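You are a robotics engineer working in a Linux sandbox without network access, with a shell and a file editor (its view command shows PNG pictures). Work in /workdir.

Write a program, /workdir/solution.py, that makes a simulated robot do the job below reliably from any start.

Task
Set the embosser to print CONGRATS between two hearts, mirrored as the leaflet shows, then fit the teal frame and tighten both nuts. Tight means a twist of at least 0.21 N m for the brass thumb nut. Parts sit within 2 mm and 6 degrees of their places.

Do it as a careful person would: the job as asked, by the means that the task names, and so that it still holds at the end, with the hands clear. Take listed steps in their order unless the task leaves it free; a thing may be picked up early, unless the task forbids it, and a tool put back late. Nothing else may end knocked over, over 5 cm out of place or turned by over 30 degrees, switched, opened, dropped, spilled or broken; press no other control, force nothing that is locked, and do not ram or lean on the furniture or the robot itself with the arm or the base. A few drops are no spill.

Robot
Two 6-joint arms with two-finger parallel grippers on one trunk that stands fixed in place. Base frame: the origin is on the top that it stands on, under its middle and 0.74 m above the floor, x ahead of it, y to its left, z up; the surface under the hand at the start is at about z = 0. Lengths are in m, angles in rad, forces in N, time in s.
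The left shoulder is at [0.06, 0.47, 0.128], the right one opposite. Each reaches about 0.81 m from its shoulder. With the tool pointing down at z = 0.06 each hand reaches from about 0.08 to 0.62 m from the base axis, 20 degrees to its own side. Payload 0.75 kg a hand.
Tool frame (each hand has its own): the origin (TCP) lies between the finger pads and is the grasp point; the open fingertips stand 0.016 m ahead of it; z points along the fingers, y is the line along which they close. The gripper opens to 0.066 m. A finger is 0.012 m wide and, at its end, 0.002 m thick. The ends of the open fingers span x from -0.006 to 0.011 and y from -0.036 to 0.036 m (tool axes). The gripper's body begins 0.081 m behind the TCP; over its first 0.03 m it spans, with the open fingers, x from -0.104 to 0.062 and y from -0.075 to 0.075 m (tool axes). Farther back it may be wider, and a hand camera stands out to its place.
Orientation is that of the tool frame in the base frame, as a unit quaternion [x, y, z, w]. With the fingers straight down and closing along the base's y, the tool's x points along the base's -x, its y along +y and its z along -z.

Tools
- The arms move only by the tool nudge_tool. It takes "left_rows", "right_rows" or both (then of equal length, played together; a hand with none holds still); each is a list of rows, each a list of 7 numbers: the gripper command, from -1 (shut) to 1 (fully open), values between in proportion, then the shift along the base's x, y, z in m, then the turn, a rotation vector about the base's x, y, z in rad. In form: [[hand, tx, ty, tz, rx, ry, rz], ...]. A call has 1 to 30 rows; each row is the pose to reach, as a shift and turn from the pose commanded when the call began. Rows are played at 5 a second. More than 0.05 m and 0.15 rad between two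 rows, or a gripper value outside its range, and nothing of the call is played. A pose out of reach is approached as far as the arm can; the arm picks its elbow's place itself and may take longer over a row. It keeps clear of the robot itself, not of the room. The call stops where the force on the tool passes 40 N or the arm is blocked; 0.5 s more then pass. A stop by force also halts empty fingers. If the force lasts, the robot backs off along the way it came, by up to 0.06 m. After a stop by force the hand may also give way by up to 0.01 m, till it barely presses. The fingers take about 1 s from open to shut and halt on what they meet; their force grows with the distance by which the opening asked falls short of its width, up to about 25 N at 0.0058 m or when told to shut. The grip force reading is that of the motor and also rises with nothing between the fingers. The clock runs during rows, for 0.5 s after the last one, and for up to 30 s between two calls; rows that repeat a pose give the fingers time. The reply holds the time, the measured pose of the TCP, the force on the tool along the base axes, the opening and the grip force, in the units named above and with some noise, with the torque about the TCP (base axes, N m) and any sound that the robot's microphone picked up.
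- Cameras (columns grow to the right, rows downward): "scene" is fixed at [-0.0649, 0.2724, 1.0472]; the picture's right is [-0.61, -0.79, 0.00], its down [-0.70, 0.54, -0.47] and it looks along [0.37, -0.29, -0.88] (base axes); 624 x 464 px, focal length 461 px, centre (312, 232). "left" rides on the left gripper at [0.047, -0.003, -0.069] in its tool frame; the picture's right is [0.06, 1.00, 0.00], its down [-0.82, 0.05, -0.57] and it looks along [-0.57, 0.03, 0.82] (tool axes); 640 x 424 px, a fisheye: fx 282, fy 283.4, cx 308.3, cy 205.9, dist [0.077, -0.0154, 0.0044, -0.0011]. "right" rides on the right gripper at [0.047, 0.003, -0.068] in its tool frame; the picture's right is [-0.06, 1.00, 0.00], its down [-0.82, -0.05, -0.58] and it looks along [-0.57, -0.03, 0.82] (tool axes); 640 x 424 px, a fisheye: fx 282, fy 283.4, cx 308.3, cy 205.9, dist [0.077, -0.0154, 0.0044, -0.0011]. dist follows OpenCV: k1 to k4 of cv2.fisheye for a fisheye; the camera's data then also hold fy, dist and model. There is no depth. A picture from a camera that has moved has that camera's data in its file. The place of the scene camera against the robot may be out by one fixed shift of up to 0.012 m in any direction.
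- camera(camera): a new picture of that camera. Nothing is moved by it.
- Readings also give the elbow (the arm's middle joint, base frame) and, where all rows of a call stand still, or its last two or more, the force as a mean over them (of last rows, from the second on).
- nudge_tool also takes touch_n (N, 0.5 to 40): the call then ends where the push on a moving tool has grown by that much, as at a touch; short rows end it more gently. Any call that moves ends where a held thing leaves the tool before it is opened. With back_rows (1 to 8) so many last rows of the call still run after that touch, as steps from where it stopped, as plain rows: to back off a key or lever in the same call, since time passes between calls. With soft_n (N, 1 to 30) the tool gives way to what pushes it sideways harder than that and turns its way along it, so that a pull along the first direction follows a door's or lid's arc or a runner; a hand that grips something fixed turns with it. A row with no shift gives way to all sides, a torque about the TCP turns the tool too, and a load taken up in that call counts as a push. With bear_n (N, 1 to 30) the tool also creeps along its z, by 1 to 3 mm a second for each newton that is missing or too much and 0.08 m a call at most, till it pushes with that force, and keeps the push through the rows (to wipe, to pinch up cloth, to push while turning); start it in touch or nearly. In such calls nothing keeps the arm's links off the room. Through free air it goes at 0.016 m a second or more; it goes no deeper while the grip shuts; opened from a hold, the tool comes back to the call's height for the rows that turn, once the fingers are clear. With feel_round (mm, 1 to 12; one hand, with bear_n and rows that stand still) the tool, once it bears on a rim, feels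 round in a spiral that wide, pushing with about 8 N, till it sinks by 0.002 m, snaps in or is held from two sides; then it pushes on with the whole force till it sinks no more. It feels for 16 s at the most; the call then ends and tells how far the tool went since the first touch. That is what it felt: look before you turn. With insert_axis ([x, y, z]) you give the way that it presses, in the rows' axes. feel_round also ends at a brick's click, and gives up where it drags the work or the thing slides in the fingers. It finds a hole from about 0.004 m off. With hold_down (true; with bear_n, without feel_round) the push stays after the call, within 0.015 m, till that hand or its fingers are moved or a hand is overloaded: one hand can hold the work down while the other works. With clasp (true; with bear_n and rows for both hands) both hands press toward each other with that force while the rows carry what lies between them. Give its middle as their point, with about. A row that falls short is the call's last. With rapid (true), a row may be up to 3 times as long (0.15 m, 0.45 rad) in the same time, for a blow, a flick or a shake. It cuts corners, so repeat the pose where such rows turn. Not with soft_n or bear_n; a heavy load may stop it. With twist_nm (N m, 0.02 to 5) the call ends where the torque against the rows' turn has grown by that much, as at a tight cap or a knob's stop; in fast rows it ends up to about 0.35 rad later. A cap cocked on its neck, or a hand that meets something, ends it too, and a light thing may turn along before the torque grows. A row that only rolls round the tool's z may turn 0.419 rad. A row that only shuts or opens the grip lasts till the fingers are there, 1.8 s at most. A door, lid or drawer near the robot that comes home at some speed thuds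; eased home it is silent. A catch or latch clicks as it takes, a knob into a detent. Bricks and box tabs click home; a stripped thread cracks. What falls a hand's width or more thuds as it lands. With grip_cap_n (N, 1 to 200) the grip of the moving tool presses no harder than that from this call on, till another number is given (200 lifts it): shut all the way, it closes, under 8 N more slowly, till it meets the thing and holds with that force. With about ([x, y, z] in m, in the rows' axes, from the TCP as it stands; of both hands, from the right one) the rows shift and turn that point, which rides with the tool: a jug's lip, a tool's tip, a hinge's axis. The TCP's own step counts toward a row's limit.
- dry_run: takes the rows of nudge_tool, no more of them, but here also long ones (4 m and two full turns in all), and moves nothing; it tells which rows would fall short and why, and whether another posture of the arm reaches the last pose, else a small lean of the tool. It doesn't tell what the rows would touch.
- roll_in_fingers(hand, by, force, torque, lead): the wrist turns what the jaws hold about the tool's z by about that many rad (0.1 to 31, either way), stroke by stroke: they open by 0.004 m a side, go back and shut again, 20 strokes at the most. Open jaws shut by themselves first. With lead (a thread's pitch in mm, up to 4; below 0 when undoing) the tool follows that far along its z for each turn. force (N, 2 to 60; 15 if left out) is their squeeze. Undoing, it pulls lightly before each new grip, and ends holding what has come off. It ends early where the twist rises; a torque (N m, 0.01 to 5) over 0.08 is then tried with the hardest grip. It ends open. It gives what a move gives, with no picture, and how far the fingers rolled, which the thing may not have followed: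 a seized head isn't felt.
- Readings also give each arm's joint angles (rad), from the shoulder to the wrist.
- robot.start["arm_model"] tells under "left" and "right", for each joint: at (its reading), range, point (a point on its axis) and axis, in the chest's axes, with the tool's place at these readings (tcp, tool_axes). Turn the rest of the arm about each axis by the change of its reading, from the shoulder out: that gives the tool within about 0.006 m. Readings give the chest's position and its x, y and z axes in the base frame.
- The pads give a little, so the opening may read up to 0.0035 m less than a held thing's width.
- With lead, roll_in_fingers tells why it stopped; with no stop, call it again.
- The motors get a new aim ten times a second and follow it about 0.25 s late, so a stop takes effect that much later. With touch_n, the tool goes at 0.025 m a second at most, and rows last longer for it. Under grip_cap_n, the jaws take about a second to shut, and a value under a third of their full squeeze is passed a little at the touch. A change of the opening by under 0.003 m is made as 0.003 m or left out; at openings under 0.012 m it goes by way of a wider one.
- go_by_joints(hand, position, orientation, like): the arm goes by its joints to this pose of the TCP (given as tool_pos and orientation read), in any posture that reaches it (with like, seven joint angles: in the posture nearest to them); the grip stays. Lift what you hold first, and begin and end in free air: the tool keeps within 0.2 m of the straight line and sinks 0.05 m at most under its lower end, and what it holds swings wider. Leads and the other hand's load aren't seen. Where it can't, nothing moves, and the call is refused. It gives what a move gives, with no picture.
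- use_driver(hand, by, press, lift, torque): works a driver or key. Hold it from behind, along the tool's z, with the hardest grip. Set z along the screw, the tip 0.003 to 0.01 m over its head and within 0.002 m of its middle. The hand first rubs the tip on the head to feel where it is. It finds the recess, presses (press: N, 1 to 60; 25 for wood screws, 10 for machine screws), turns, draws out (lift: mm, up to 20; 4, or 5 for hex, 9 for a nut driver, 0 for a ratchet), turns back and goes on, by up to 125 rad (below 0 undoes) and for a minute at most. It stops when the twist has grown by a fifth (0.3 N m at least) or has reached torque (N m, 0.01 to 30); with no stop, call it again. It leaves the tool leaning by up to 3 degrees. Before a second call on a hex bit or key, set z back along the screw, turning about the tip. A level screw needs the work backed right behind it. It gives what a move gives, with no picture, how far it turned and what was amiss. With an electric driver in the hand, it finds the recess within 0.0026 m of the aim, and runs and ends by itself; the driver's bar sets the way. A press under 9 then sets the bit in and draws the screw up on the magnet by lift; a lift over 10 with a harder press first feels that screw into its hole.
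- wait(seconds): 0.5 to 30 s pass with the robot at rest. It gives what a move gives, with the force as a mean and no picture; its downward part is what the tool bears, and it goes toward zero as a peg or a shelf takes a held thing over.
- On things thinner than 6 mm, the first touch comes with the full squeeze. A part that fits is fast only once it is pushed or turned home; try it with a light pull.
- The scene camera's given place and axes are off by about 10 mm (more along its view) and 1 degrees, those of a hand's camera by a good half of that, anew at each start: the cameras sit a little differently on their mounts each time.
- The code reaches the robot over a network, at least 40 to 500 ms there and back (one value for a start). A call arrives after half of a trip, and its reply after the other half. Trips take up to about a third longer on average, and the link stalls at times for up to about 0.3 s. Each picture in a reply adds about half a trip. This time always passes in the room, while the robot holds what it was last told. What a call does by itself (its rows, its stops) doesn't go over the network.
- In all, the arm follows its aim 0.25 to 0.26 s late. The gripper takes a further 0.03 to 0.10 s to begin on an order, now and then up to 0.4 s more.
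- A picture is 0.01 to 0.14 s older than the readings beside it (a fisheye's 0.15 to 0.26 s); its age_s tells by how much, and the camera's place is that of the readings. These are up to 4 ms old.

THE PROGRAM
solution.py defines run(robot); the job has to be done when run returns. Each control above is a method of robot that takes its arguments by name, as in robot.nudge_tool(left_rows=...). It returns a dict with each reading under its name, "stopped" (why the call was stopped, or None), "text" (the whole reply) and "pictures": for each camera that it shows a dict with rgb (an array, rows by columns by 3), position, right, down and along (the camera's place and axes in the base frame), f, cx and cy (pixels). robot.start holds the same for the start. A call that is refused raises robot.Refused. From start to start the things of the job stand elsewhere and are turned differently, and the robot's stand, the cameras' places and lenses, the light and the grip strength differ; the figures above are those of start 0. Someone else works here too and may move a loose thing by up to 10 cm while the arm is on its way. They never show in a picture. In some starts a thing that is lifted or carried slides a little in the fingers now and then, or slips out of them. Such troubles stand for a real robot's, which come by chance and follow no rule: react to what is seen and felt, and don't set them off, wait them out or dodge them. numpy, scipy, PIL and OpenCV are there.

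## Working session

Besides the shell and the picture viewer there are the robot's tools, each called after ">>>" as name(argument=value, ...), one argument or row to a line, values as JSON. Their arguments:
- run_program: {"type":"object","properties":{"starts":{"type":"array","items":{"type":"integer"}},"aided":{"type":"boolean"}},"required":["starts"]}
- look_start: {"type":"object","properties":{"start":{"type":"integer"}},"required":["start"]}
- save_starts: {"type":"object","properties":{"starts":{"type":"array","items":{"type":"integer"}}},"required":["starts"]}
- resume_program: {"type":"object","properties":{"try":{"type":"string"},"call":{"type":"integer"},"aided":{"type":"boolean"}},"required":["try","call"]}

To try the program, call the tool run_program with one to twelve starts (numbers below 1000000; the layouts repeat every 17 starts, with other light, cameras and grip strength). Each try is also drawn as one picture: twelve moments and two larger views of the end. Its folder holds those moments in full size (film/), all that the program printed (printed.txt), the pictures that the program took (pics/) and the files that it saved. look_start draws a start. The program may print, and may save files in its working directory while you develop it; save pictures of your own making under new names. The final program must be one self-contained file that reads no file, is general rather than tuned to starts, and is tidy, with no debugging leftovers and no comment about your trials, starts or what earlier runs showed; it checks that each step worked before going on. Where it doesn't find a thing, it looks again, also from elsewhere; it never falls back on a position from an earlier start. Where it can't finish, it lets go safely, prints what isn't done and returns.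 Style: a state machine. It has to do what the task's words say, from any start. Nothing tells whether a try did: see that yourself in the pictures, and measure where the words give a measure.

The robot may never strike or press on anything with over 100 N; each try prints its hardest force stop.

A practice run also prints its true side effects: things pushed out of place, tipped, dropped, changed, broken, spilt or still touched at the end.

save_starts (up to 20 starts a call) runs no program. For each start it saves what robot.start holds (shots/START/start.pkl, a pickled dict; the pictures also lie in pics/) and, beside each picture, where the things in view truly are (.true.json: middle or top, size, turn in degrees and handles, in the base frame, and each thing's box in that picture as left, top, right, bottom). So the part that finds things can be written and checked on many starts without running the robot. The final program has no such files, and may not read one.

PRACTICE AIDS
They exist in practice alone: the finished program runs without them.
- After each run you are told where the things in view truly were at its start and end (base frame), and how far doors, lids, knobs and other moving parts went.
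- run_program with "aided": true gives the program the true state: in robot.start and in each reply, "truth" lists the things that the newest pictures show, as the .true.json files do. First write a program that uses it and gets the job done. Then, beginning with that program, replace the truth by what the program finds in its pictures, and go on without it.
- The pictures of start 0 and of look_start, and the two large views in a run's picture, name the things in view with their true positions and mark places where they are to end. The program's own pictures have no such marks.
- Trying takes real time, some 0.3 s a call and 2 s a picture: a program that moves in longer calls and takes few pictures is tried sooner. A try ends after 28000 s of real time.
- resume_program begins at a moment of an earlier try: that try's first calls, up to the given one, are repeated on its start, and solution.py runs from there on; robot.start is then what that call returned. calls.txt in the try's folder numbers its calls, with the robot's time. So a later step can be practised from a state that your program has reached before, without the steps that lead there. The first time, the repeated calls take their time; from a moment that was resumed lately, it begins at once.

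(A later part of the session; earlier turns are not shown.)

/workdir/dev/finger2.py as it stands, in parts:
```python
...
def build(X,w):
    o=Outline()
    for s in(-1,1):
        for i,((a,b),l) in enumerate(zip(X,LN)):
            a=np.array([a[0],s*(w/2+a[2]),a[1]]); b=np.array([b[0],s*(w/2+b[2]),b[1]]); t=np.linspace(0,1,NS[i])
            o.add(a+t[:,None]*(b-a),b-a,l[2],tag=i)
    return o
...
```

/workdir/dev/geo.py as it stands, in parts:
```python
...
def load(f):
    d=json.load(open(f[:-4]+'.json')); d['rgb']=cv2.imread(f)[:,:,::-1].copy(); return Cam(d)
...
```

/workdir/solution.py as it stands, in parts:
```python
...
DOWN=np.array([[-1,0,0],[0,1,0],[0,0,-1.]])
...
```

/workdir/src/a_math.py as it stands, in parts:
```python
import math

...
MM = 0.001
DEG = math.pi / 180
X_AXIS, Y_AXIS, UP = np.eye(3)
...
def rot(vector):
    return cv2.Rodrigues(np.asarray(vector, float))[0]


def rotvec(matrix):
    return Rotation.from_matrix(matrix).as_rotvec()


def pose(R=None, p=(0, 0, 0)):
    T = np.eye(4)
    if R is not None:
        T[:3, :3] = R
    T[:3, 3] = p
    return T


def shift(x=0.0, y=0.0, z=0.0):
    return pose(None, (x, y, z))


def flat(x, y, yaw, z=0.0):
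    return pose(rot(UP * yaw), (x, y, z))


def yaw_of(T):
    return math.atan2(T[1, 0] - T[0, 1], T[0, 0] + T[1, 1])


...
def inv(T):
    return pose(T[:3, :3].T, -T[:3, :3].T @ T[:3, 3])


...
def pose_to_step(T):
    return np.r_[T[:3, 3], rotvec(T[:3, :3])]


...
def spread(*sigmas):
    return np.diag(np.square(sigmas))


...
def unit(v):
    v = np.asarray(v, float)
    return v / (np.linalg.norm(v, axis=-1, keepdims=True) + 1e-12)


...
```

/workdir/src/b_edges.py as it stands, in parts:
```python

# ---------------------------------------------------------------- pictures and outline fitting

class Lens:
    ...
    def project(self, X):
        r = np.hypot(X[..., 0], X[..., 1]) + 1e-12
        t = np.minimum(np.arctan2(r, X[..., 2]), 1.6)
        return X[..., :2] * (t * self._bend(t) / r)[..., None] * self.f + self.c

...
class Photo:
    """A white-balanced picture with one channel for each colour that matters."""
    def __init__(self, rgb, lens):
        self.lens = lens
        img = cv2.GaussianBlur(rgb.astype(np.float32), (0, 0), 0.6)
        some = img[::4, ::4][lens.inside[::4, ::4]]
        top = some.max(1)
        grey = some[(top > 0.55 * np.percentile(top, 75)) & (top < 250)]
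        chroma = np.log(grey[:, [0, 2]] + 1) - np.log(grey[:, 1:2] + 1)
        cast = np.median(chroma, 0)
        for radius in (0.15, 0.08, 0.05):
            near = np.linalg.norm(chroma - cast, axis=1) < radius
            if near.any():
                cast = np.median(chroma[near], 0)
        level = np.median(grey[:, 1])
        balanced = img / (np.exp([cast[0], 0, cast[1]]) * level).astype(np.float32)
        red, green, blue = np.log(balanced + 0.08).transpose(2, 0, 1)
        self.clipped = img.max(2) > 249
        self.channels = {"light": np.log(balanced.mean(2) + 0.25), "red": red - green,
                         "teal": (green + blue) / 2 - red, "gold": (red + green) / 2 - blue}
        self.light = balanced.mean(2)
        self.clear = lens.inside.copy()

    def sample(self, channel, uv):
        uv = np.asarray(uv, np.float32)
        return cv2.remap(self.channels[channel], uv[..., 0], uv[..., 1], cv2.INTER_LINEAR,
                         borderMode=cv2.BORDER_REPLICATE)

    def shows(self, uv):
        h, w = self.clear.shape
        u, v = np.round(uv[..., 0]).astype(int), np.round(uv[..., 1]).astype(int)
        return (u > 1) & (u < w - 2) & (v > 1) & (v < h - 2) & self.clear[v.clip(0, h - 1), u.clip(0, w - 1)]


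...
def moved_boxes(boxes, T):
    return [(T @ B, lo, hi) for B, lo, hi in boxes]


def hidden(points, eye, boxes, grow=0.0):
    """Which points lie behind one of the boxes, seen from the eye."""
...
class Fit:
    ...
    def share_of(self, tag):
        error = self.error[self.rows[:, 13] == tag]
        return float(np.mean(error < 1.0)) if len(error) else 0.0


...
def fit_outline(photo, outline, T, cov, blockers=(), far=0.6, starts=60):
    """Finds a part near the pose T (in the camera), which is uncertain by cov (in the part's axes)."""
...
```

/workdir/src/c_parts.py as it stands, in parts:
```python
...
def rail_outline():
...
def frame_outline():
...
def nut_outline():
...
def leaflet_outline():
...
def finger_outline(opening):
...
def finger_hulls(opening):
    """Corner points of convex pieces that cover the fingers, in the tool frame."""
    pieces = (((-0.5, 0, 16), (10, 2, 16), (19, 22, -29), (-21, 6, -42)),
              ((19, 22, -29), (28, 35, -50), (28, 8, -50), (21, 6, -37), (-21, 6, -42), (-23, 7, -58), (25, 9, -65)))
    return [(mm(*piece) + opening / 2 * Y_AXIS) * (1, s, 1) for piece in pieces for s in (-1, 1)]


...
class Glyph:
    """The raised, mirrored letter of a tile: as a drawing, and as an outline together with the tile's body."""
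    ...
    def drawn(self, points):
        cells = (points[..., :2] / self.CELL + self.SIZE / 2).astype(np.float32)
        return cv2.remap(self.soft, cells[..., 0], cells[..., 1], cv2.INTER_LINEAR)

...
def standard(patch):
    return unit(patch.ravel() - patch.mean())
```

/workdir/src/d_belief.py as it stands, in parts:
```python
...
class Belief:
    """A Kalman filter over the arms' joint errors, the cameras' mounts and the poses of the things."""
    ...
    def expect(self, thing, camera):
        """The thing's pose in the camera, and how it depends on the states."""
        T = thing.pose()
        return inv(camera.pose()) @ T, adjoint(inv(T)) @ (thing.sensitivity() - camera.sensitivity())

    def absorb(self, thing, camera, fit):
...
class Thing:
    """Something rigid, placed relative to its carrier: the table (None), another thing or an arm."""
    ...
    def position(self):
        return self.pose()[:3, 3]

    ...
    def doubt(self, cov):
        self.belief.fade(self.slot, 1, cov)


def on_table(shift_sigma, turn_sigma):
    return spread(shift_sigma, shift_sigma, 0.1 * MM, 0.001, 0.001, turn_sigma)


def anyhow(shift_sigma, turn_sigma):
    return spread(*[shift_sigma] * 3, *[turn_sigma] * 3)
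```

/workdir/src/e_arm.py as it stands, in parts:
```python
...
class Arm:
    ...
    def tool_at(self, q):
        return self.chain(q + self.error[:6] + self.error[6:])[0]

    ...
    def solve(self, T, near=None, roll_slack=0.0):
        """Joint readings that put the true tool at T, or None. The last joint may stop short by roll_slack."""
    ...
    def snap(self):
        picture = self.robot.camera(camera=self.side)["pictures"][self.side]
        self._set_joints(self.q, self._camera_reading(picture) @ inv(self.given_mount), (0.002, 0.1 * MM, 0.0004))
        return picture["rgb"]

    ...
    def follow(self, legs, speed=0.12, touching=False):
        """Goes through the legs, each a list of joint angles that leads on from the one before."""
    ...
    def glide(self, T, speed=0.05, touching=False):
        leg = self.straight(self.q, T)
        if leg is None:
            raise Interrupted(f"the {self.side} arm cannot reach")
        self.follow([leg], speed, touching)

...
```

```bash
cd /workdir; python3 - <<'E'
s=open('/workdir/src/b_edges.py').read()
s=s.replace('''"red": red - green,
''','''"red": red - 1.3 * green + 0.3 * blue,
''')
s=s.replace('''        self.clipped = img.max(2) > 249
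''','').replace('''        self.light = balanced.mean(2)
''','')
open('/workdir/src/b_edges.py','w').write(s)
E
cat > src/f_scene.py <<'E'


# ---------------------------------------------------------------- finding things

def corners(box):
    B, lo, hi = box
    return apply(B, list(itertools.product(*zip(lo, hi))))


class View:
    """A picture of a hand camera, with that hand's fingers masked out."""

    def __init__(self, arm, rgb):
        self.arm, self.photo = arm, Photo(rgb, arm.lens)
        hulls = [apply(arm.pose(), hull) for hull in finger_hulls(arm.opening)]
        self.fingers = self.silhouette(hulls, 2)
        self.photo.clear &= ~self.fingers

    def eye(self):
        return self.arm.camera.position()

    def pixels(self, points):
        return self.arm.lens.project(apply(inv(self.arm.camera.pose()), points))

    def silhouette(self, hulls, margin):
        mask = np.zeros(self.arm.lens.shape, np.uint8)
        for hull in hulls:
            dense = np.linspace(hull[:, None], hull[None], 8).reshape(-1, 3)
            cv2.fillConvexPoly(mask, cv2.convexHull(np.round(self.pixels(dense)).astype(np.int32)), 1)
        return cv2.dilate(mask, np.ones((2 * margin + 1,) * 2, np.uint8)) > 0

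    def sharpness(self, points):
        """Pixels to the millimetre on a level surface, along its foreshortened way."""
        way = self.eye() - points
        return self.arm.lens.f[0] * MM * way[..., 2] / np.sum(way ** 2, -1)

    def on_level(self, rays, z):
        rays = rays @ self.arm.camera.pose()[:3, :3].T
        eye = self.eye()
        return eye + rays * ((z - eye[2]) / np.minimum(rays[..., 2:], -0.05))

    def blobs(self, channel, threshold, skip=None):
        """For each patch of colour: the rays of its core, and whether all of it is in sight."""
        value = cv2.GaussianBlur(self.photo.channels[channel], (0, 0), 0.8)
        clear = self.photo.clear if skip is None else self.photo.clear & ~skip
        inner = cv2.erode(clear.astype(np.uint8), np.ones((3, 3), np.uint8), borderValue=0) > 0
        count, labels, stats, _ = cv2.connectedComponentsWithStats(((value > threshold) & clear).astype(np.uint8))
        for label in np.flatnonzero(stats[1:, 4] > 25) + 1:
            u, v, w, h = stats[label, :4]
            window = np.s_[v:v + h, u:u + w]
            core = labels[window] == label
            core &= value[window] > 0.45 * np.percentile(value[window][core], 90)
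            yield self.arm.lens.grid[window][core], bool(inner[window][core].all())

    def sweep(self, outline, low, high, yaws, cell):
        """The poses on the table, between two corners, at which the outline best agrees with the picture."""
        rows = outline.rows[outline.rows[:, 6:8].any(1)]
        pad = math.ceil(np.linalg.norm(rows[:, :2], axis=1).max() / cell) + 1
        nx, ny = np.ceil(np.subtract(high, low) / cell).astype(int)
        grid = (np.moveaxis(np.mgrid[-pad:nx + pad, -pad:ny + pad, :1], 0, -1)[:, :, 0]) * cell + np.r_[low, 0]
        heights, slopes = rows[:, 2].round(2), {}
        for z in np.unique(heights):
            uv = self.pixels(grid + z * UP)
            slope = np.array(np.gradient(cv2.GaussianBlur(self.photo.sample("light", uv), (0, 0), 0.7)))
            slopes[z] = slope / (np.hypot(*slope) + 0.03) * self.photo.shows(uv)
        found = []
        for yaw in yaws:
            R, score = rot(UP * yaw), np.zeros((nx, ny), np.float32)
            for row, z in zip(rows, heights):
                i, j = np.round((R @ row[:3])[:2] / cell).astype(int) + pad
                rising, part = unit((R @ row[6:9])[:2]), slopes[z][:, i:i + nx, j:j + ny]
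                score += rising[0] * part[0] + rising[1] * part[1]
            i, j = np.unravel_index(score.argmax(), score.shape)
            found.append((score[i, j], flat(low[0] + i * cell, low[1] + j * cell, yaw)))
        return [T for _, T in sorted(found, key=lambda entry: -entry[0])]


def extent(points):
    """Middle, short side, long side and the long side's direction of the rectangle round some points."""
    middle, sides, angle = cv2.minAreaRect((points[:, :2] / MM).astype(np.float32))
    return mm(*middle), min(sides) * MM, max(sides) * MM, (angle + 90 * (sides[1] > sides[0])) * DEG


def across_the_table(T):
    """The same pose of a symmetric bar, with its x axis to the robot's right."""
    return T if T[1, 0] < 0 else T @ flat(0, 0, math.pi)


class Scene:
    """The things on the table, as the hand cameras have seen them."""

    YAWS = np.arange(48) * 7.5 * DEG

    def __init__(self, robot):
        self.belief = Belief()
        self.arms = [Arm(robot, side, self.belief) for side in ("right", "left")]
        self.glyphs = {letter: Glyph(letter) for letter in STROKES}
        self.templates = np.array([[standard(glyph.drawn(1.15 * Glyph.PATCH @ rot(UP * yaw) + glyph.middle))
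                                    for yaw in self.YAWS] for glyph in self.glyphs.values()])
        self.nut_outline = nut_outline()
        self.rail = self.frame = self.leaflet = None
        self.parts = []                     # tiles and nuts
        self.clutter = []                   # boxes round other things that may stand tall
        for arm in self.arms:
            self.measure_mount(arm, robot.start["pictures"][arm.side]["rgb"])

    def things(self):
        return [thing for thing in (self.rail, self.frame, self.leaflet, *self.parts) if thing]

    def loose(self):
        return [part for part in self.parts if part.carrier is None]

    # -- following known things

    def measure_mount(self, arm, rgb):
        fingers = Thing(self.belief, "fingers", finger_outline(arm.opening), np.eye(4), anyhow(0.2 * MM, 0.002), arm)
        T, H = self.belief.expect(fingers, arm.camera)
        fit = fit_outline(Photo(rgb, arm.lens), fingers.outline, T, H @ self.belief.cov @ H.T, starts=500)
        if fit and fit.share > 0.5:
            self.belief.absorb(fingers, arm.camera, fit)

    def blockers(self, view, T, but=None):
        """The boxes of other things that may hide something at T, in its axes."""
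        if but is not None and but.carrier is view.arm:
            return []
        near = [thing for thing in self.things() if thing is not but and
                (thing not in self.parts or but not in self.parts or
                 np.linalg.norm(thing.position() - T[:3, 3]) < 0.12)]
        return moved_boxes([box for thing in near if thing is not self.rail for box in thing.boxes()], inv(T))

    def fit(self, view, thing, extra=0.0, starts=40):
        T, H = self.belief.expect(thing, view.arm.camera)
        cov = 2 * H @ self.belief.cov @ H.T + anyhow(0.15 * MM, 0.001) + extra
        return fit_outline(view.photo, thing.outline, T, cov, self.blockers(view, thing.pose(), thing), starts=starts)

    def track(self, view, thing, share=0.55, count=30, starts=40):
        """Measures a thing near where it is believed to be; tells whether it was there."""
        fit = self.fit(view, thing, starts=starts)
        if not fit or fit.share < share or fit.count < count:
            return None
        self.belief.absorb(thing, view.arm.camera, fit)
        return fit

    def _best_of(self, view, thing, guesses, cov, share, count):
        """Puts the thing at the guess that fits best, if any fits well."""
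        before, fits = thing.pose(), []
        for guess in guesses:
            thing.put(guess, cov)
            fits.append((self.fit(view, thing, starts=300), guess))
        fits = [(fit, guess) for fit, guess in fits if fit and fit.share > share and fit.count > count]
        if not fits:
            thing.put(before, cov)
            return False
        fit, guess = max(fits, key=lambda entry: entry[0].count * entry[0].share)
        thing.put(guess, 4 * cov)
        self.belief.absorb(thing, view.arm.camera, fit)
        self.track(view, thing)
        return True

    # -- finding the large things

    def find_frame(self, view):
        guesses = []
        for rays, whole in view.blobs("teal", 0.3):
            middle, width, length, yaw = extent(view.on_level(rays, FRAME_HEIGHT))
            if 0.03 < width < 0.085 and 0.22 < length < 0.42:
                slack = 0 if whole else max(0.32 - length, 0) / 2
                guesses += [across_the_table(flat(*middle, yaw) @ shift(x)) for x in {-slack, 0, slack}]
        frame = self.frame or Thing(self.belief, "frame", frame_outline(), np.eye(4), np.eye(6))
        if self._best_of(view, frame, guesses, on_table(0.02, 0.06), 0.65, 80):
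            self.frame = frame
            return True
        return False

    def find_rail(self, view):
        rail = self.rail or Thing(self.belief, "rail", rail_outline(), np.eye(4), np.eye(6))
        best = view.sweep(rail.outline, (0.1, -0.5), (0.58, 0.2), np.arange(-120, -59, 2) * DEG, 2 * MM)[0]
        guesses = [best @ shift(k * POCKET_PITCH) for k in (-1, 0, 1)]
        if self._best_of(view, rail, guesses, on_table(3 * MM, 0.02), 0.65, 100):
            self.rail = rail
            return True
        return False

    def find_leaflet(self, view):
        leaflet = self.leaflet or Thing(self.belief, "leaflet", leaflet_outline(), np.eye(4), np.eye(6))
        behind = max(self.rail.position()[0], self.frame.position()[0]) + 0.025
        best = view.sweep(leaflet.outline, (behind, -0.45), (behind + 0.15, 0.15), np.arange(-102, -77, 2) * DEG, 4 * MM)
        if self._best_of(view, leaflet, best[:1], spread(*mm(8, 4, 1), 0.03, 0.002, 0.02), 0.6, 45):
            self.leaflet = leaflet

    # -- finding tiles and nuts

    def _try_pose(self, view, outline, T, turn_sigma):
        """Fits a part that stands at about T; gives the fit and the pose that it finds."""
        camera = view.arm.camera.pose()
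        reach = np.linalg.norm(T[:3, 3] - camera[:3, 3])
        cov = spread(*np.array([0.008, 0.008, 0.005]) * (reach + 0.08), 0.006, 0.006, turn_sigma)
        near = [box for thing in self.parts if 0.015 < np.linalg.norm(thing.position() - T[:3, 3]) < 0.07
                for box in thing.boxes()]
        fit = fit_outline(view.photo, outline, inv(camera) @ T, cov, moved_boxes(near, inv(T)), starts=12)
        return fit, fit and camera @ fit.T

    def _read_tile(self, view, points, z):
        middle = points.mean(0)
        scores = self.templates @ standard(view.photo.sample("red", view.pixels(middle + 1.15 * Glyph.PATCH)))
        best = None
        for index in np.argsort(-scores.max(1))[:3]:
            if scores[index].max() < max(0.55, scores.max() - 0.1):
                break
            glyph = list(self.glyphs.values())[index]
            guess = flat(*middle[:2], self.YAWS[scores[index].argmax()], z) @ shift(*-glyph.middle)
            fit, T = self._try_pose(view, glyph.outline, guess, 0.12)
            if fit and glyph.letter == "O":
                fit, T = max((self._try_pose(view, glyph.outline, guess @ flat(0, 0, turn * DEG), 0.15)
                              for turn in range(0, 180, 22)), key=lambda entry: entry[0].count if entry[0] else 0)
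            if fit and fit.share_of(BODY) > 0.3:
                likeness = glyph.likeness(view.photo, fit.T)
                if likeness > 0.75 and (best is None or likeness > best[0]):
                    best = likeness, glyph.letter, glyph.outline, fit, T
        return best

    def _read_nut(self, view, points, z):
        middle = extent(points)[0]
        fit, T = self._try_pose(view, self.nut_outline, flat(*middle, 0, z), 0.001)
        if fit and fit.share_of(BODY) > 0.6 and fit.share_of(BORE) > 0.5:
            return fit.share, "nut", self.nut_outline, fit, T
        return None

    def _supports(self, view, ray, height):
        """The heights at which a part that is seen along this ray may stand."""
        heights = [0.0]
        for thing, top, half in ((self.rail, RAIL_TOP, mm(165, 32)), (self.frame, FRAME_HEIGHT, mm(163, 26))):
            if thing and thing.carrier not in self.arms:
                z = thing.position()[2] + top
                if np.all(np.abs(apply(inv(thing.pose()), view.on_level(ray, z + height))[:2]) < half):
                    heights += [z, POCKET_FLOOR] if thing is self.rail else [z]
        return heights

    def _in_plain_sight(self, view, points, but=None):
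        boxes = [box for thing in self.things() if thing is not but for box in thing.boxes()] + self.clutter
        return view.photo.shows(view.pixels(points)) & ~hidden(points, view.eye(), boxes, 2 * MM)

    def find_parts(self, view):
        """Updates the loose tiles and nuts from a picture: new ones, moved ones and ones that have gone."""
        skip = view.silhouette([corners(box) for thing in self.things() if thing.carrier or thing is self.leaflet
                                for box in thing.boxes() if thing is not self.frame or thing.carrier is view.arm], 2)
        unseen = self.loose()
        for channel, threshold, height, (least, most), read in (("red", 0.16, 25.3 * MM, mm(7, 26), self._read_tile),
                                                               ("gold", 0.45, 12 * MM, mm(20, 48), self._read_nut)):
            for rays, whole in view.blobs(channel, threshold, skip):
                sightings = []
                for z in self._supports(view, rays.mean(0), height):
                    points = view.on_level(rays, z + height)
                    _, width, length, _ = extent(points)
                    sharpness = view.sharpness(points.mean(0))
                    if whole and least < width and length < most and sharpness > 0.6:
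                        sightings.append(read(view, points, z))
                sightings = [sighting for sighting in sightings if sighting]
                if sightings:
                    part = self._note(view, *max(sightings, key=lambda entry: entry[0] + entry[3].share))
                    unseen = [other for other in unseen if other is not part]
        for part in unseen:
            rim = corners((part.pose(), mm(-14, -14, 18), mm(14, 14, 27)))
            if view.sharpness(part.position()) > max(0.8, 0.7 * part.quality) and \
                    self._in_plain_sight(view, rim, part).all():
                self.parts.remove(part)

    def _note(self, view, score, kind, outline, fit, T):
        quality = score * view.sharpness(T[:3, 3])
        known = [part for part in self.loose() if np.linalg.norm((part.position() - T[:3, 3])[:2]) < 0.014]
        part = known[0] if known else Thing(self.belief, kind, outline, T, np.eye(6))
        if not known:
            self.parts.append(part)
        period = 1e-3 if kind == "nut" else math.pi if kind in SAME_UPSIDE_DOWN else 2 * math.pi
        turn = yaw_of(inv(part.pose()) @ T)
        part.local = part.local @ flat(0, 0, round(turn / period) * period)
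        step = pose_to_step(inv(part.pose()) @ T)
        same = known and part.kind == kind and abs(step[5]) < 0.25
        if same and np.linalg.norm(step[:3]) < 2 * MM + 2 * MM / min(quality, part.quality):
            part.doubt(on_table(0.3 * MM, 0.02))
        elif quality > min(0.85 * part.quality, 1.2) or same:
            part.kind, part.outline, part.quality = kind, outline, 0.0
            z = T[2, 3] if T[2, 3] > 5 * MM else 0.0
            part.put(flat(*T[:2, 3], yaw_of(T), z), on_table(0.01, 0.2) + spread(0, 0, z / 10, 0, 0, 0))
        else:
            return part
        part.quality = max(part.quality, quality)
        self.belief.absorb(part, view.arm.camera, fit)
        return part

    def find_clutter(self, view):
        skip = view.silhouette([corners(box) for box in self.leaflet.boxes()], 4) if self.leaflet else None
        for rays, _ in view.blobs("gold", 0.33, skip):
            points = view.on_level(rays, 0.03)
            points = points[(view.eye()[2] - 0.03 > 0.65 * np.linalg.norm(points - view.eye(), axis=1)) &
                            np.all((points[:, :2] > TABLE[0]) & (points[:, :2] < TABLE[1]), 1)]
            if len(points) > 50:
                middle, width, length, yaw = extent(points)
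                if width > 0.04 and length > 0.06:
                    self.clutter.append((flat(*middle, yaw), np.array([-length / 2, -width / 2, 0]),
                                         np.array([length / 2, width / 2, 0.115])))


TABLE = np.array([[0.0, -0.58], [0.66, 0.32]])      # the part of the top that is searched
E
cat > src/g_plan.py <<'E'


# ---------------------------------------------------------------- keeping clear

def hand_points(opening):
    """Points on the skin of the fingers, the camera and the gripper's body, in the tool frame."""
    points = [np.linspace(hull, np.roll(hull, 1, 0), 7).reshape(-1, 3) for hull in finger_hulls(opening)]
    for xs, ys, zs in (((35, 62), (-15, 15), (-55,)), ((-35, 0, 35), range(-75, 76, 25), (-81, -115)),
                       ((-104, -70, 62), (-35, 0, 35), (-81, -115)), ((-50, 50), (-50, 50), (-160, -210))):
        points.append(mm(*itertools.product(xs, ys, zs)))
    return np.vstack(points)


def leaning(towards, angle):
    """The turn that leans a downward tool so that it points that far towards a level direction."""
    return pose(rot(np.cross(unit([*towards[:2], 0]), UP) * angle))


class Room:
    """The boxes that a hand, and what it holds, has to keep clear of."""

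    def __init__(self, scene, arm, but=()):
        boxes = [(np.eye(4), mm(-48, -48, 0), mm(48, 48, 95)), (np.eye(4), mm(-45, -30, 0), mm(25, 45, 600))]
        for other in scene.arms:
            for turn in (0, math.pi / 4):
                base = flat(*other.shoulder[:2], turn)
                boxes += [(base, mm(-95, -40, 0), mm(95, 40, 20)), (base, mm(-40, -95, 0), mm(40, 95, 20)),
                          (base, mm(-45, -45, 0), mm(45, 45, 200))]
        held = [thing for thing in scene.things() if thing.carrier is arm]
        for thing in scene.things():
            if thing not in held and thing not in but:
                boxes += moved_boxes(SOLID[thing.kind], thing.pose()) if thing.kind in SOLID else thing.boxes()[:2] + \
                    moved_boxes([(np.eye(4), mm(-6, -7, 0), mm(6, 7, 26))], thing.pose())
        boxes += scene.clutter
        self.arm = arm
        self.back = np.array([inv(B) for B, _, _ in boxes])
        self.middle = np.array([(lo + hi) / 2 for _, lo, hi in boxes])
        self.half = np.array([(hi - lo) / 2 for _, lo, hi in boxes])
        self.load = np.zeros((0, 3))
        for thing in held:
            for box in moved_boxes(thing.outline.boxes if thing.kind != "nut" else SOLID["nut"], thing.local):
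                ends = corners(box)
                self.load = np.vstack([self.load, *np.linspace(ends[:4], ends[4:], 16 if thing is scene.frame else 2)])

    def distances(self, points):
        local = np.einsum("bij,nj->bni", self.back[:, :3, :3], points) + self.back[:, None, :3, 3]
        beyond = np.abs(local - self.middle[:, None]) - self.half[:, None]
        return (np.linalg.norm(np.maximum(beyond, 0), axis=2) + np.minimum(beyond.max(2), 0)).min(0)

    def clearance(self, poses, opening, load=True):
        skin = np.vstack([hand_points(opening), self.load]) if load else hand_points(opening)
        return min(min(self.distances(points).min(), points[:, 2].min() + 0.004)
                   for points in (apply(T, skin) for T in poses))

    def lifted(self, q, rise, pull=0.0):
        """The joints with the tool raised, and drawn towards the shoulder; at full stretch the shoulder alone lifts."""
        T = self.arm.tool_at(q)
        way = (T[:3, 3] - self.arm.shoulder) * (1, 1, 0)
        pull = min(pull, max(np.linalg.norm(way) - 0.2, 0))
        raised = self.arm.solve(shift(*(rise * UP - pull * unit(way))) @ T, q, 0.2)
        if raised is None:
            turn = np.array([0, rise / np.linalg.norm(way), 0, 0, 0, 0])
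            raised = max(q + turn, q - turn, key=lambda joints: self.arm.tool_at(joints)[2, 3])
        return raised

    def route(self, goal, opening):
        """Legs from where the arm is to the goal: the lowest way that stays well clear."""
        arm, best = self.arm, None
        ends = [arm.tool_at(q) for q in (arm.q, goal)]
        enough = min(0.012, self.clearance(ends, opening) - 0.001)
        lowest = min(T[2, 3] for T in ends)
        for level, pull in itertools.product(lowest + np.array([0, 0.02, 0.045, 0.08, 0.13, 0.2]), (0, 0.07, 0.15)):
            up, over = [self.lifted(q, max(level - T[2, 3], 0), pull) for q, T in zip((arm.q, goal), ends)]
            stations = [arm.q, up, over, goal]
            path = [q for a, b in zip(stations, stations[1:])
                    for q in np.linspace(a, b, 2 + int(np.abs(b - a) @ [25, 25, 20, 10, 10, 5]))[1:]]
            clearance = self.clearance([arm.tool_at(q) for q in path], opening)
            if best is None or clearance > best[0] + 0.002:
                best = clearance, stations
            if clearance >= enough:
                break
        stations = best[1]
        return [list(np.linspace(a, b, 5)[1:]) for a, b in zip(stations, stations[1:]) if np.abs(b - a).max() > 1e-4]

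    def vantage(self, target, distance, yaws):
        """Joints at which the camera sees the target above the fingertips, as nearly from above as can be."""
        arm = self.arm
        sight = unit([-math.sin(12 * DEG), 0, math.cos(12 * DEG)])
        for farther, lean, yaw in itertools.product((1, 1.2, 1.45), np.arange(0, 41, 10) * DEG, yaws):
            T = leaning(target - arm.shoulder, lean) @ flat(0, 0, yaw) @ DOWN @ pose(rot(Y_AXIS * 8 * DEG))
            T[:3, 3] = target - T[:3, :3] @ (arm.camera.local[:3, 3] + sight * distance * farther)
            q = arm.solve(T)
            if q is not None and np.linalg.norm((T[:3, 3] - arm.shoulder)[:2]) > 0.16 and \
                    self.clearance([T], FULL_OPENING) > 0.025:
                return q
        return None


SOLID = {
    "rail": [(np.eye(4), mm(-162, -28, 0), mm(162, 28, 20))] +
            [(np.eye(4), mm(x - 4, -4, 0), mm(x + 4, 4, 42)) for x in (-143, 143)],
    "frame": [(np.eye(4), mm(-160, -22, 0), mm(160, 22, 10))],
    "nut": [(flat(0, 0, turn), mm(-13, -8, 0), mm(13, 8, 18)) for turn in np.arange(4) * math.pi / 4],
    "leaflet": [(pose(rot(X_AXIS * (math.pi / 2 - PAGE_LEAN + 0.05))), mm(-213, -30, -60), mm(213, 315, 0)),
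                (np.eye(4), mm(-213, 100, 0), mm(213, 200, 150))],
}
E
sed -i 's/^import math$/import itertools\nimport math/' src/a_math.py
cat > dev/build.sh <<'E'
#!/bin/bash
# usage: dev/build.sh [extra files appended]
cd /workdir; cat src/*.py "$@" > solution.py; python3 -m py_compile solution.py; rm -rf __pycache__; wc -l solution.py
E
chmod +x dev/build.sh
cat > dev/rec.py <<'E'


# ---- development recorder
import pickle, time, traceback
np.set_printoptions(precision=3, suppress=True, linewidth=200)
class Recorder:
    def __init__(s, robot):
        s._r = robot; s.start = robot.start; s.Refused = robot.Refused; s.log = [("start", {}, robot.start)]; s.truth = {}; s.clock = 0
        s._truth(robot.start)
    def _truth(s, r):
        s.now = r.get("truth", [])
    def __getattr__(s, name):
        f = getattr(s._r, name)
        def call(**k):
            r = f(**k); s.clock = r.get("clock", s.clock)
            c = dict(r); c["pictures"] = {n: {**p, "rgb": cv2.imencode(".png", p["rgb"])[1]} for n, p in r.get("pictures", {}).items()}
            s.log.append((name, k, c))
            if r.get("truth"): s._truth(r)
            return r
        return call
    def save(s):
        if not getattr(s._r, "offline", False): pickle.dump(s.log, open("log.pkl", "wb"))
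E
cat > dev/t_survey.py <<'E'

def goto(scene, arm, q, opening=FULL_OPENING):
    arm.follow(Room(scene, arm).route(q, opening))
def run(robot):
    robot = Recorder(robot)
    try:
        scene = Scene(robot); R, L = scene.arms
        print("mounts", [pose_to_step(inv(a.given_mount) @ a.camera.local) * 1e3 for a in scene.arms])
        def look(arm):
            t = time.process_time(); v = View(arm, arm.snap())
            for name in ("frame", "rail"):
                th = getattr(scene, name)
                if th: f = scene.track(v, th, starts=150); print("  ", name, f and (f.count, round(f.share, 2)), end="")
                elif name == "frame" or scene.frame: print("  find", name, getattr(scene, "find_" + name)(v), end="")
            if scene.rail:
                if not scene.leaflet: scene.find_leaflet(v)
                else: scene.track(v, scene.leaflet)
                scene.find_parts(v); scene.find_clutter(v)
            print("  t %.1f" % (time.process_time() - t), "".join(p.kind[0] for p in scene.parts), arm.error[:6] / DEG)
            return v
        for arm, x, y, d in [(R, .39, -.17, .36), (R, .3, -.15, .27), (R, .18, -.1, .27), (R, .06, -.2, .27), (R, .2, -.35, .27), (R, .35, -.42, .27), (R, .46, -.47, .27), (R, .57, -.47, .27), (None, 0, 0, 0),
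                             (L, .36, -.05, .3), (L, .22, .1, .27), (L, .36, .15, .27), (L, .5, .13, .27), (L, .08, .12, .27)]:
            if arm is None: goto(scene, R, R.solve(flat(.3, -.45, 0, .27) @ DOWN)); continue
            q = Room(scene, arm).vantage(np.array([x, y, 0]), d, [0])
            if q is None: print("no vantage", x, y); continue
            goto(scene, arm, q); print(arm.side, x, y, "miss", (arm.q - q) * 1e3); look(arm)
        goto(scene, L, L.solve(flat(.3, .45, 0, .27) @ DOWN))
        for t in scene.things(): print(t.kind, t.position(), round(yaw_of(t.pose()) / DEG, 1), round(t.quality, 2))
        print([(B[:2, 3], hi) for B, lo, hi in scene.clutter])
        for p in [p for p in scene.parts if p.kind in "GPRC♥AT"][:5]:
            T = p.pose() @ shift(-.04, 0, .06) @ DOWN; q = R.solve(T)
            if q is None or Room(scene, R).clearance([T], .066) < .005: continue
            goto(scene, R, q); print(p.kind, "miss", (R.q - q) * 1e3); look(R)
        # precision of small moves
        base = scene.rail.pose() @ shift(0, 0, .075) @ DOWN
        goto(scene, R, R.solve(base)); look(R); rng = np.random.default_rng(0)
        for k in range(24):
            T = shift(*(rng.normal(size=3) * (.0015, .0015, 0 if k % 3 else .005))) @ base
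            for j in range(2):
                R.glide(T); print(k, j, "miss", (R.pose()[:3, 3] - T[:3, 3]) * 1e3, rotvec(R.pose()[:3, :3] @ T[:3, :3].T) * 1e3, R.friction[:, 1] * 1e3)
            if k % 6 == 0:
                a = inv(scene.rail.pose()) @ R.pose(); look(R); print("   picture moved it by", pose_to_step(inv(a) @ inv(scene.rail.pose()) @ R.pose()) * 1e3)
    except Exception: traceback.print_exc(file=__import__("sys").stdout)
    finally: robot.save()
E
dev/build.sh dev/rec.py dev/t_survey.py
cat > dev/offline0.py <<'E'
# smoke test with a fake robot made of kinematics and old pictures
import pickle,sys
exec(open('/workdir/solution.py').read())
L=pickle.load(open('/workdir/runs/004_start12/log.pkl','rb'))
class Fake:
    offline=True; Refused=RuntimeError
    start=L[0]['r']
sc=Scene(Fake()); R,Lf=sc.arms
print([pose_to_step(inv(a.given_mount) @ a.camera.local) * 1e3 for a in sc.arms])
for e in [e for e in L if e['kind']=='pic'][:19]:
    arm=R; arm.read(e['last']); Fake.camera=lambda s,camera: e['r']; t=time.time(); v=View(arm,arm.snap())
    for name in ("frame", "rail"):
        th = getattr(sc, name)
        if th: f = sc.track(v, th, starts=150); print("  ", name, f and (f.count, round(f.share, 2)), end="")
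        elif name == "frame" or sc.frame: print("  find", name, getattr(sc, "find_" + name)(v), end="")
    if sc.rail:
        if not sc.leaflet: sc.find_leaflet(v)
        sc.find_parts(v); sc.find_clutter(v)
    print("  t %.1f" % (time.time() - t), "".join(p.kind[0] for p in sc.parts), arm.error[:6] / DEG)
for t in sc.things(): print(t.kind, t.position(), round(yaw_of(t.pose()) / DEG, 1), round(t.quality, 2))
t=time.time(); room=Room(sc,R); q=room.vantage(np.array([.2,-.35,0]),.27,[0]); print(q,len(room.route(q,.066)),time.time()-t)
for t in L[0]['r']['truth']: print(t['name'],t['centre'],t['yaw'])
E
python3 dev/offline0.py
```

```text
1249 solution.py
[array([  7.003,   0.575,  -1.474, -11.79 ,   8.792,   1.812]), array([-5.993, -5.883, -2.553,  5.745, -6.769,  6.501])]
  find frame True  find rail True  t 5.6 SNP [-1.769 -0.746  0.964  0.852  1.198 -0.888]
   frame (108, 1.0)   rail (124, 0.98)  t 0.4 SNPEAR♥ [-2.317  0.099 -0.377  0.781  1.842 -5.103]
   frame (88, 1.0)   rail (211, 0.98)  t 0.2 SNPEAR♥ [-2.271  0.16  -0.429  0.74   1.805 -5.03 ]
   frame (68, 1.0)   rail (135, 0.96)  t 0.2 SNPEAR♥n [-2.261  0.081 -0.365  0.539  1.934 -5.195]
   frame (115, 1.0)   rail (129, 0.98)  t 0.3 SNPEAR♥n [-2.246  0.109 -0.408  0.381  1.86  -5.2  ]
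   frame (50, 1.0)   rail (111, 1.0)  t 0.4 SNPEAR♥n [-2.241  0.023 -0.295  0.324  1.786 -5.248]
   frame (53, 1.0)   rail (104, 1.0)  t 0.6 SNPEAR♥nC [-2.285  0.057 -0.361  0.355  1.856 -5.318]
   frame (84, 0.98)   rail (171, 0.97)  t 0.2 SNPEAR♥nC [-2.277  0.064 -0.356  0.381  1.795 -5.212]
   frame (134, 0.94)   rail (215, 1.0)  t 0.5 SNPEAR♥nC [-2.313  0.127 -0.441  0.428  1.802 -5.239]
   frame (46, 1.0)   rail (158, 0.98)  t 0.3 SNPEAR♥nC [-2.341  0.109 -0.42   0.469  1.81  -5.225]
   frame (46, 1.0)   rail (157, 0.98)  t 0.3 SNPEAR♥nC [-2.354  0.086 -0.397  0.477  1.802 -5.209]
   frame (141, 0.99)   rail (197, 0.97)  t 0.4 SNPEAR♥nC [-2.336  0.05  -0.333  0.482  1.776 -5.179]
   frame (121, 1.0)   rail (124, 0.96)  t 0.2 SNPEAR♥nC [-2.36   0.047 -0.335  0.508  1.8   -5.246]
   frame (64, 1.0)   rail (170, 0.94)  t 0.2 SNPEAR♥nC [-2.349  0.07  -0.367  0.528  1.82  -5.257]
   frame (38, 0.88)   rail (132, 0.94)  t 0.1 SNPEAR♥nC [-2.369  0.076 -0.373  0.558  1.819 -5.241]
   frame (66, 1.0)   rail (95, 0.92)  t 0.1 SNPEAR♥nC [-2.363  0.092 -0.401  0.564  1.856 -5.264]
   frame (71, 0.97)   rail (53, 0.98)  t 0.2 SNPEAR♥nC [-2.405  0.218 -0.605  0.488  1.963 -5.392]
   frame (116, 0.97)   rail (168, 0.88)  t 0.2 SNPEAR♥nC [-2.429  0.252 -0.657  0.478  1.962 -5.407]
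   frame (32, 0.94)   rail (78, 0.85)  t 0.2 SNPEAR♥nC [-2.453  0.237 -0.646  0.507  1.962 -5.415]
rail [ 0.373 -0.147  0.001] -90.4 0.0
frame [ 0.452 -0.161  0.   ] -92.2 0.0
leaflet [ 0.512 -0.153 -0.002] -89.1 0.0
S [ 0.287  0.043 -0.   ] -79.8 0.69
N [ 0.391  0.067 -0.   ] -9.9 0.68
P [ 0.394 -0.365 -0.   ] -97.3 0.75
E [ 0.242 -0.273  0.   ] -88.0 2.12
A [ 0.27  -0.344  0.   ] -89.5 1.03
R [ 0.263 -0.441  0.   ] 1.4 0.75
♥ [ 0.274 -0.021 -0.   ] 0.9 1.26
nut [ 0.334 -0.418 -0.   ] -0.0 1.1
C [ 0.179 -0.264 -0.   ] 48.2 0.62
[ 0.586 -0.474  2.157  0.062  1.553  0.635] 1 0.20290493965148926
embosser rail [0.364, -0.134, 0.021] -88.0
heart tile [0.26, -0.012, 0.013] 3.0
letter c tile [0.175, -0.258, 0.013] 53.0
letter o tile [0.555, -0.422, 0.013] 34.0
letter n tile [0.374, 0.08, 0.013] 173.0
letter g tile [0.189, -0.122, 0.013] 48.0
letter r tile [0.266, -0.43, 0.013] 4.0
letter a tile [0.269, -0.334, 0.013] -88.0
letter t tile [0.501, -0.475, 0.013] -98.0
letter s tile [0.271, 0.053, 0.013] -75.0
heart tile [0.134, -0.084, 0.013] 167.0
clamp frame [0.443, -0.145, 0.005] -90.0
brass thumb nut [0.441, 0.108, 0.009] 105.0
brass thumb nut [0.336, -0.405, 0.009] -100.0
letter p tile [0.393, -0.35, 0.013] -97.0
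letter e tile [0.238, -0.265, 0.013] -86.0
```

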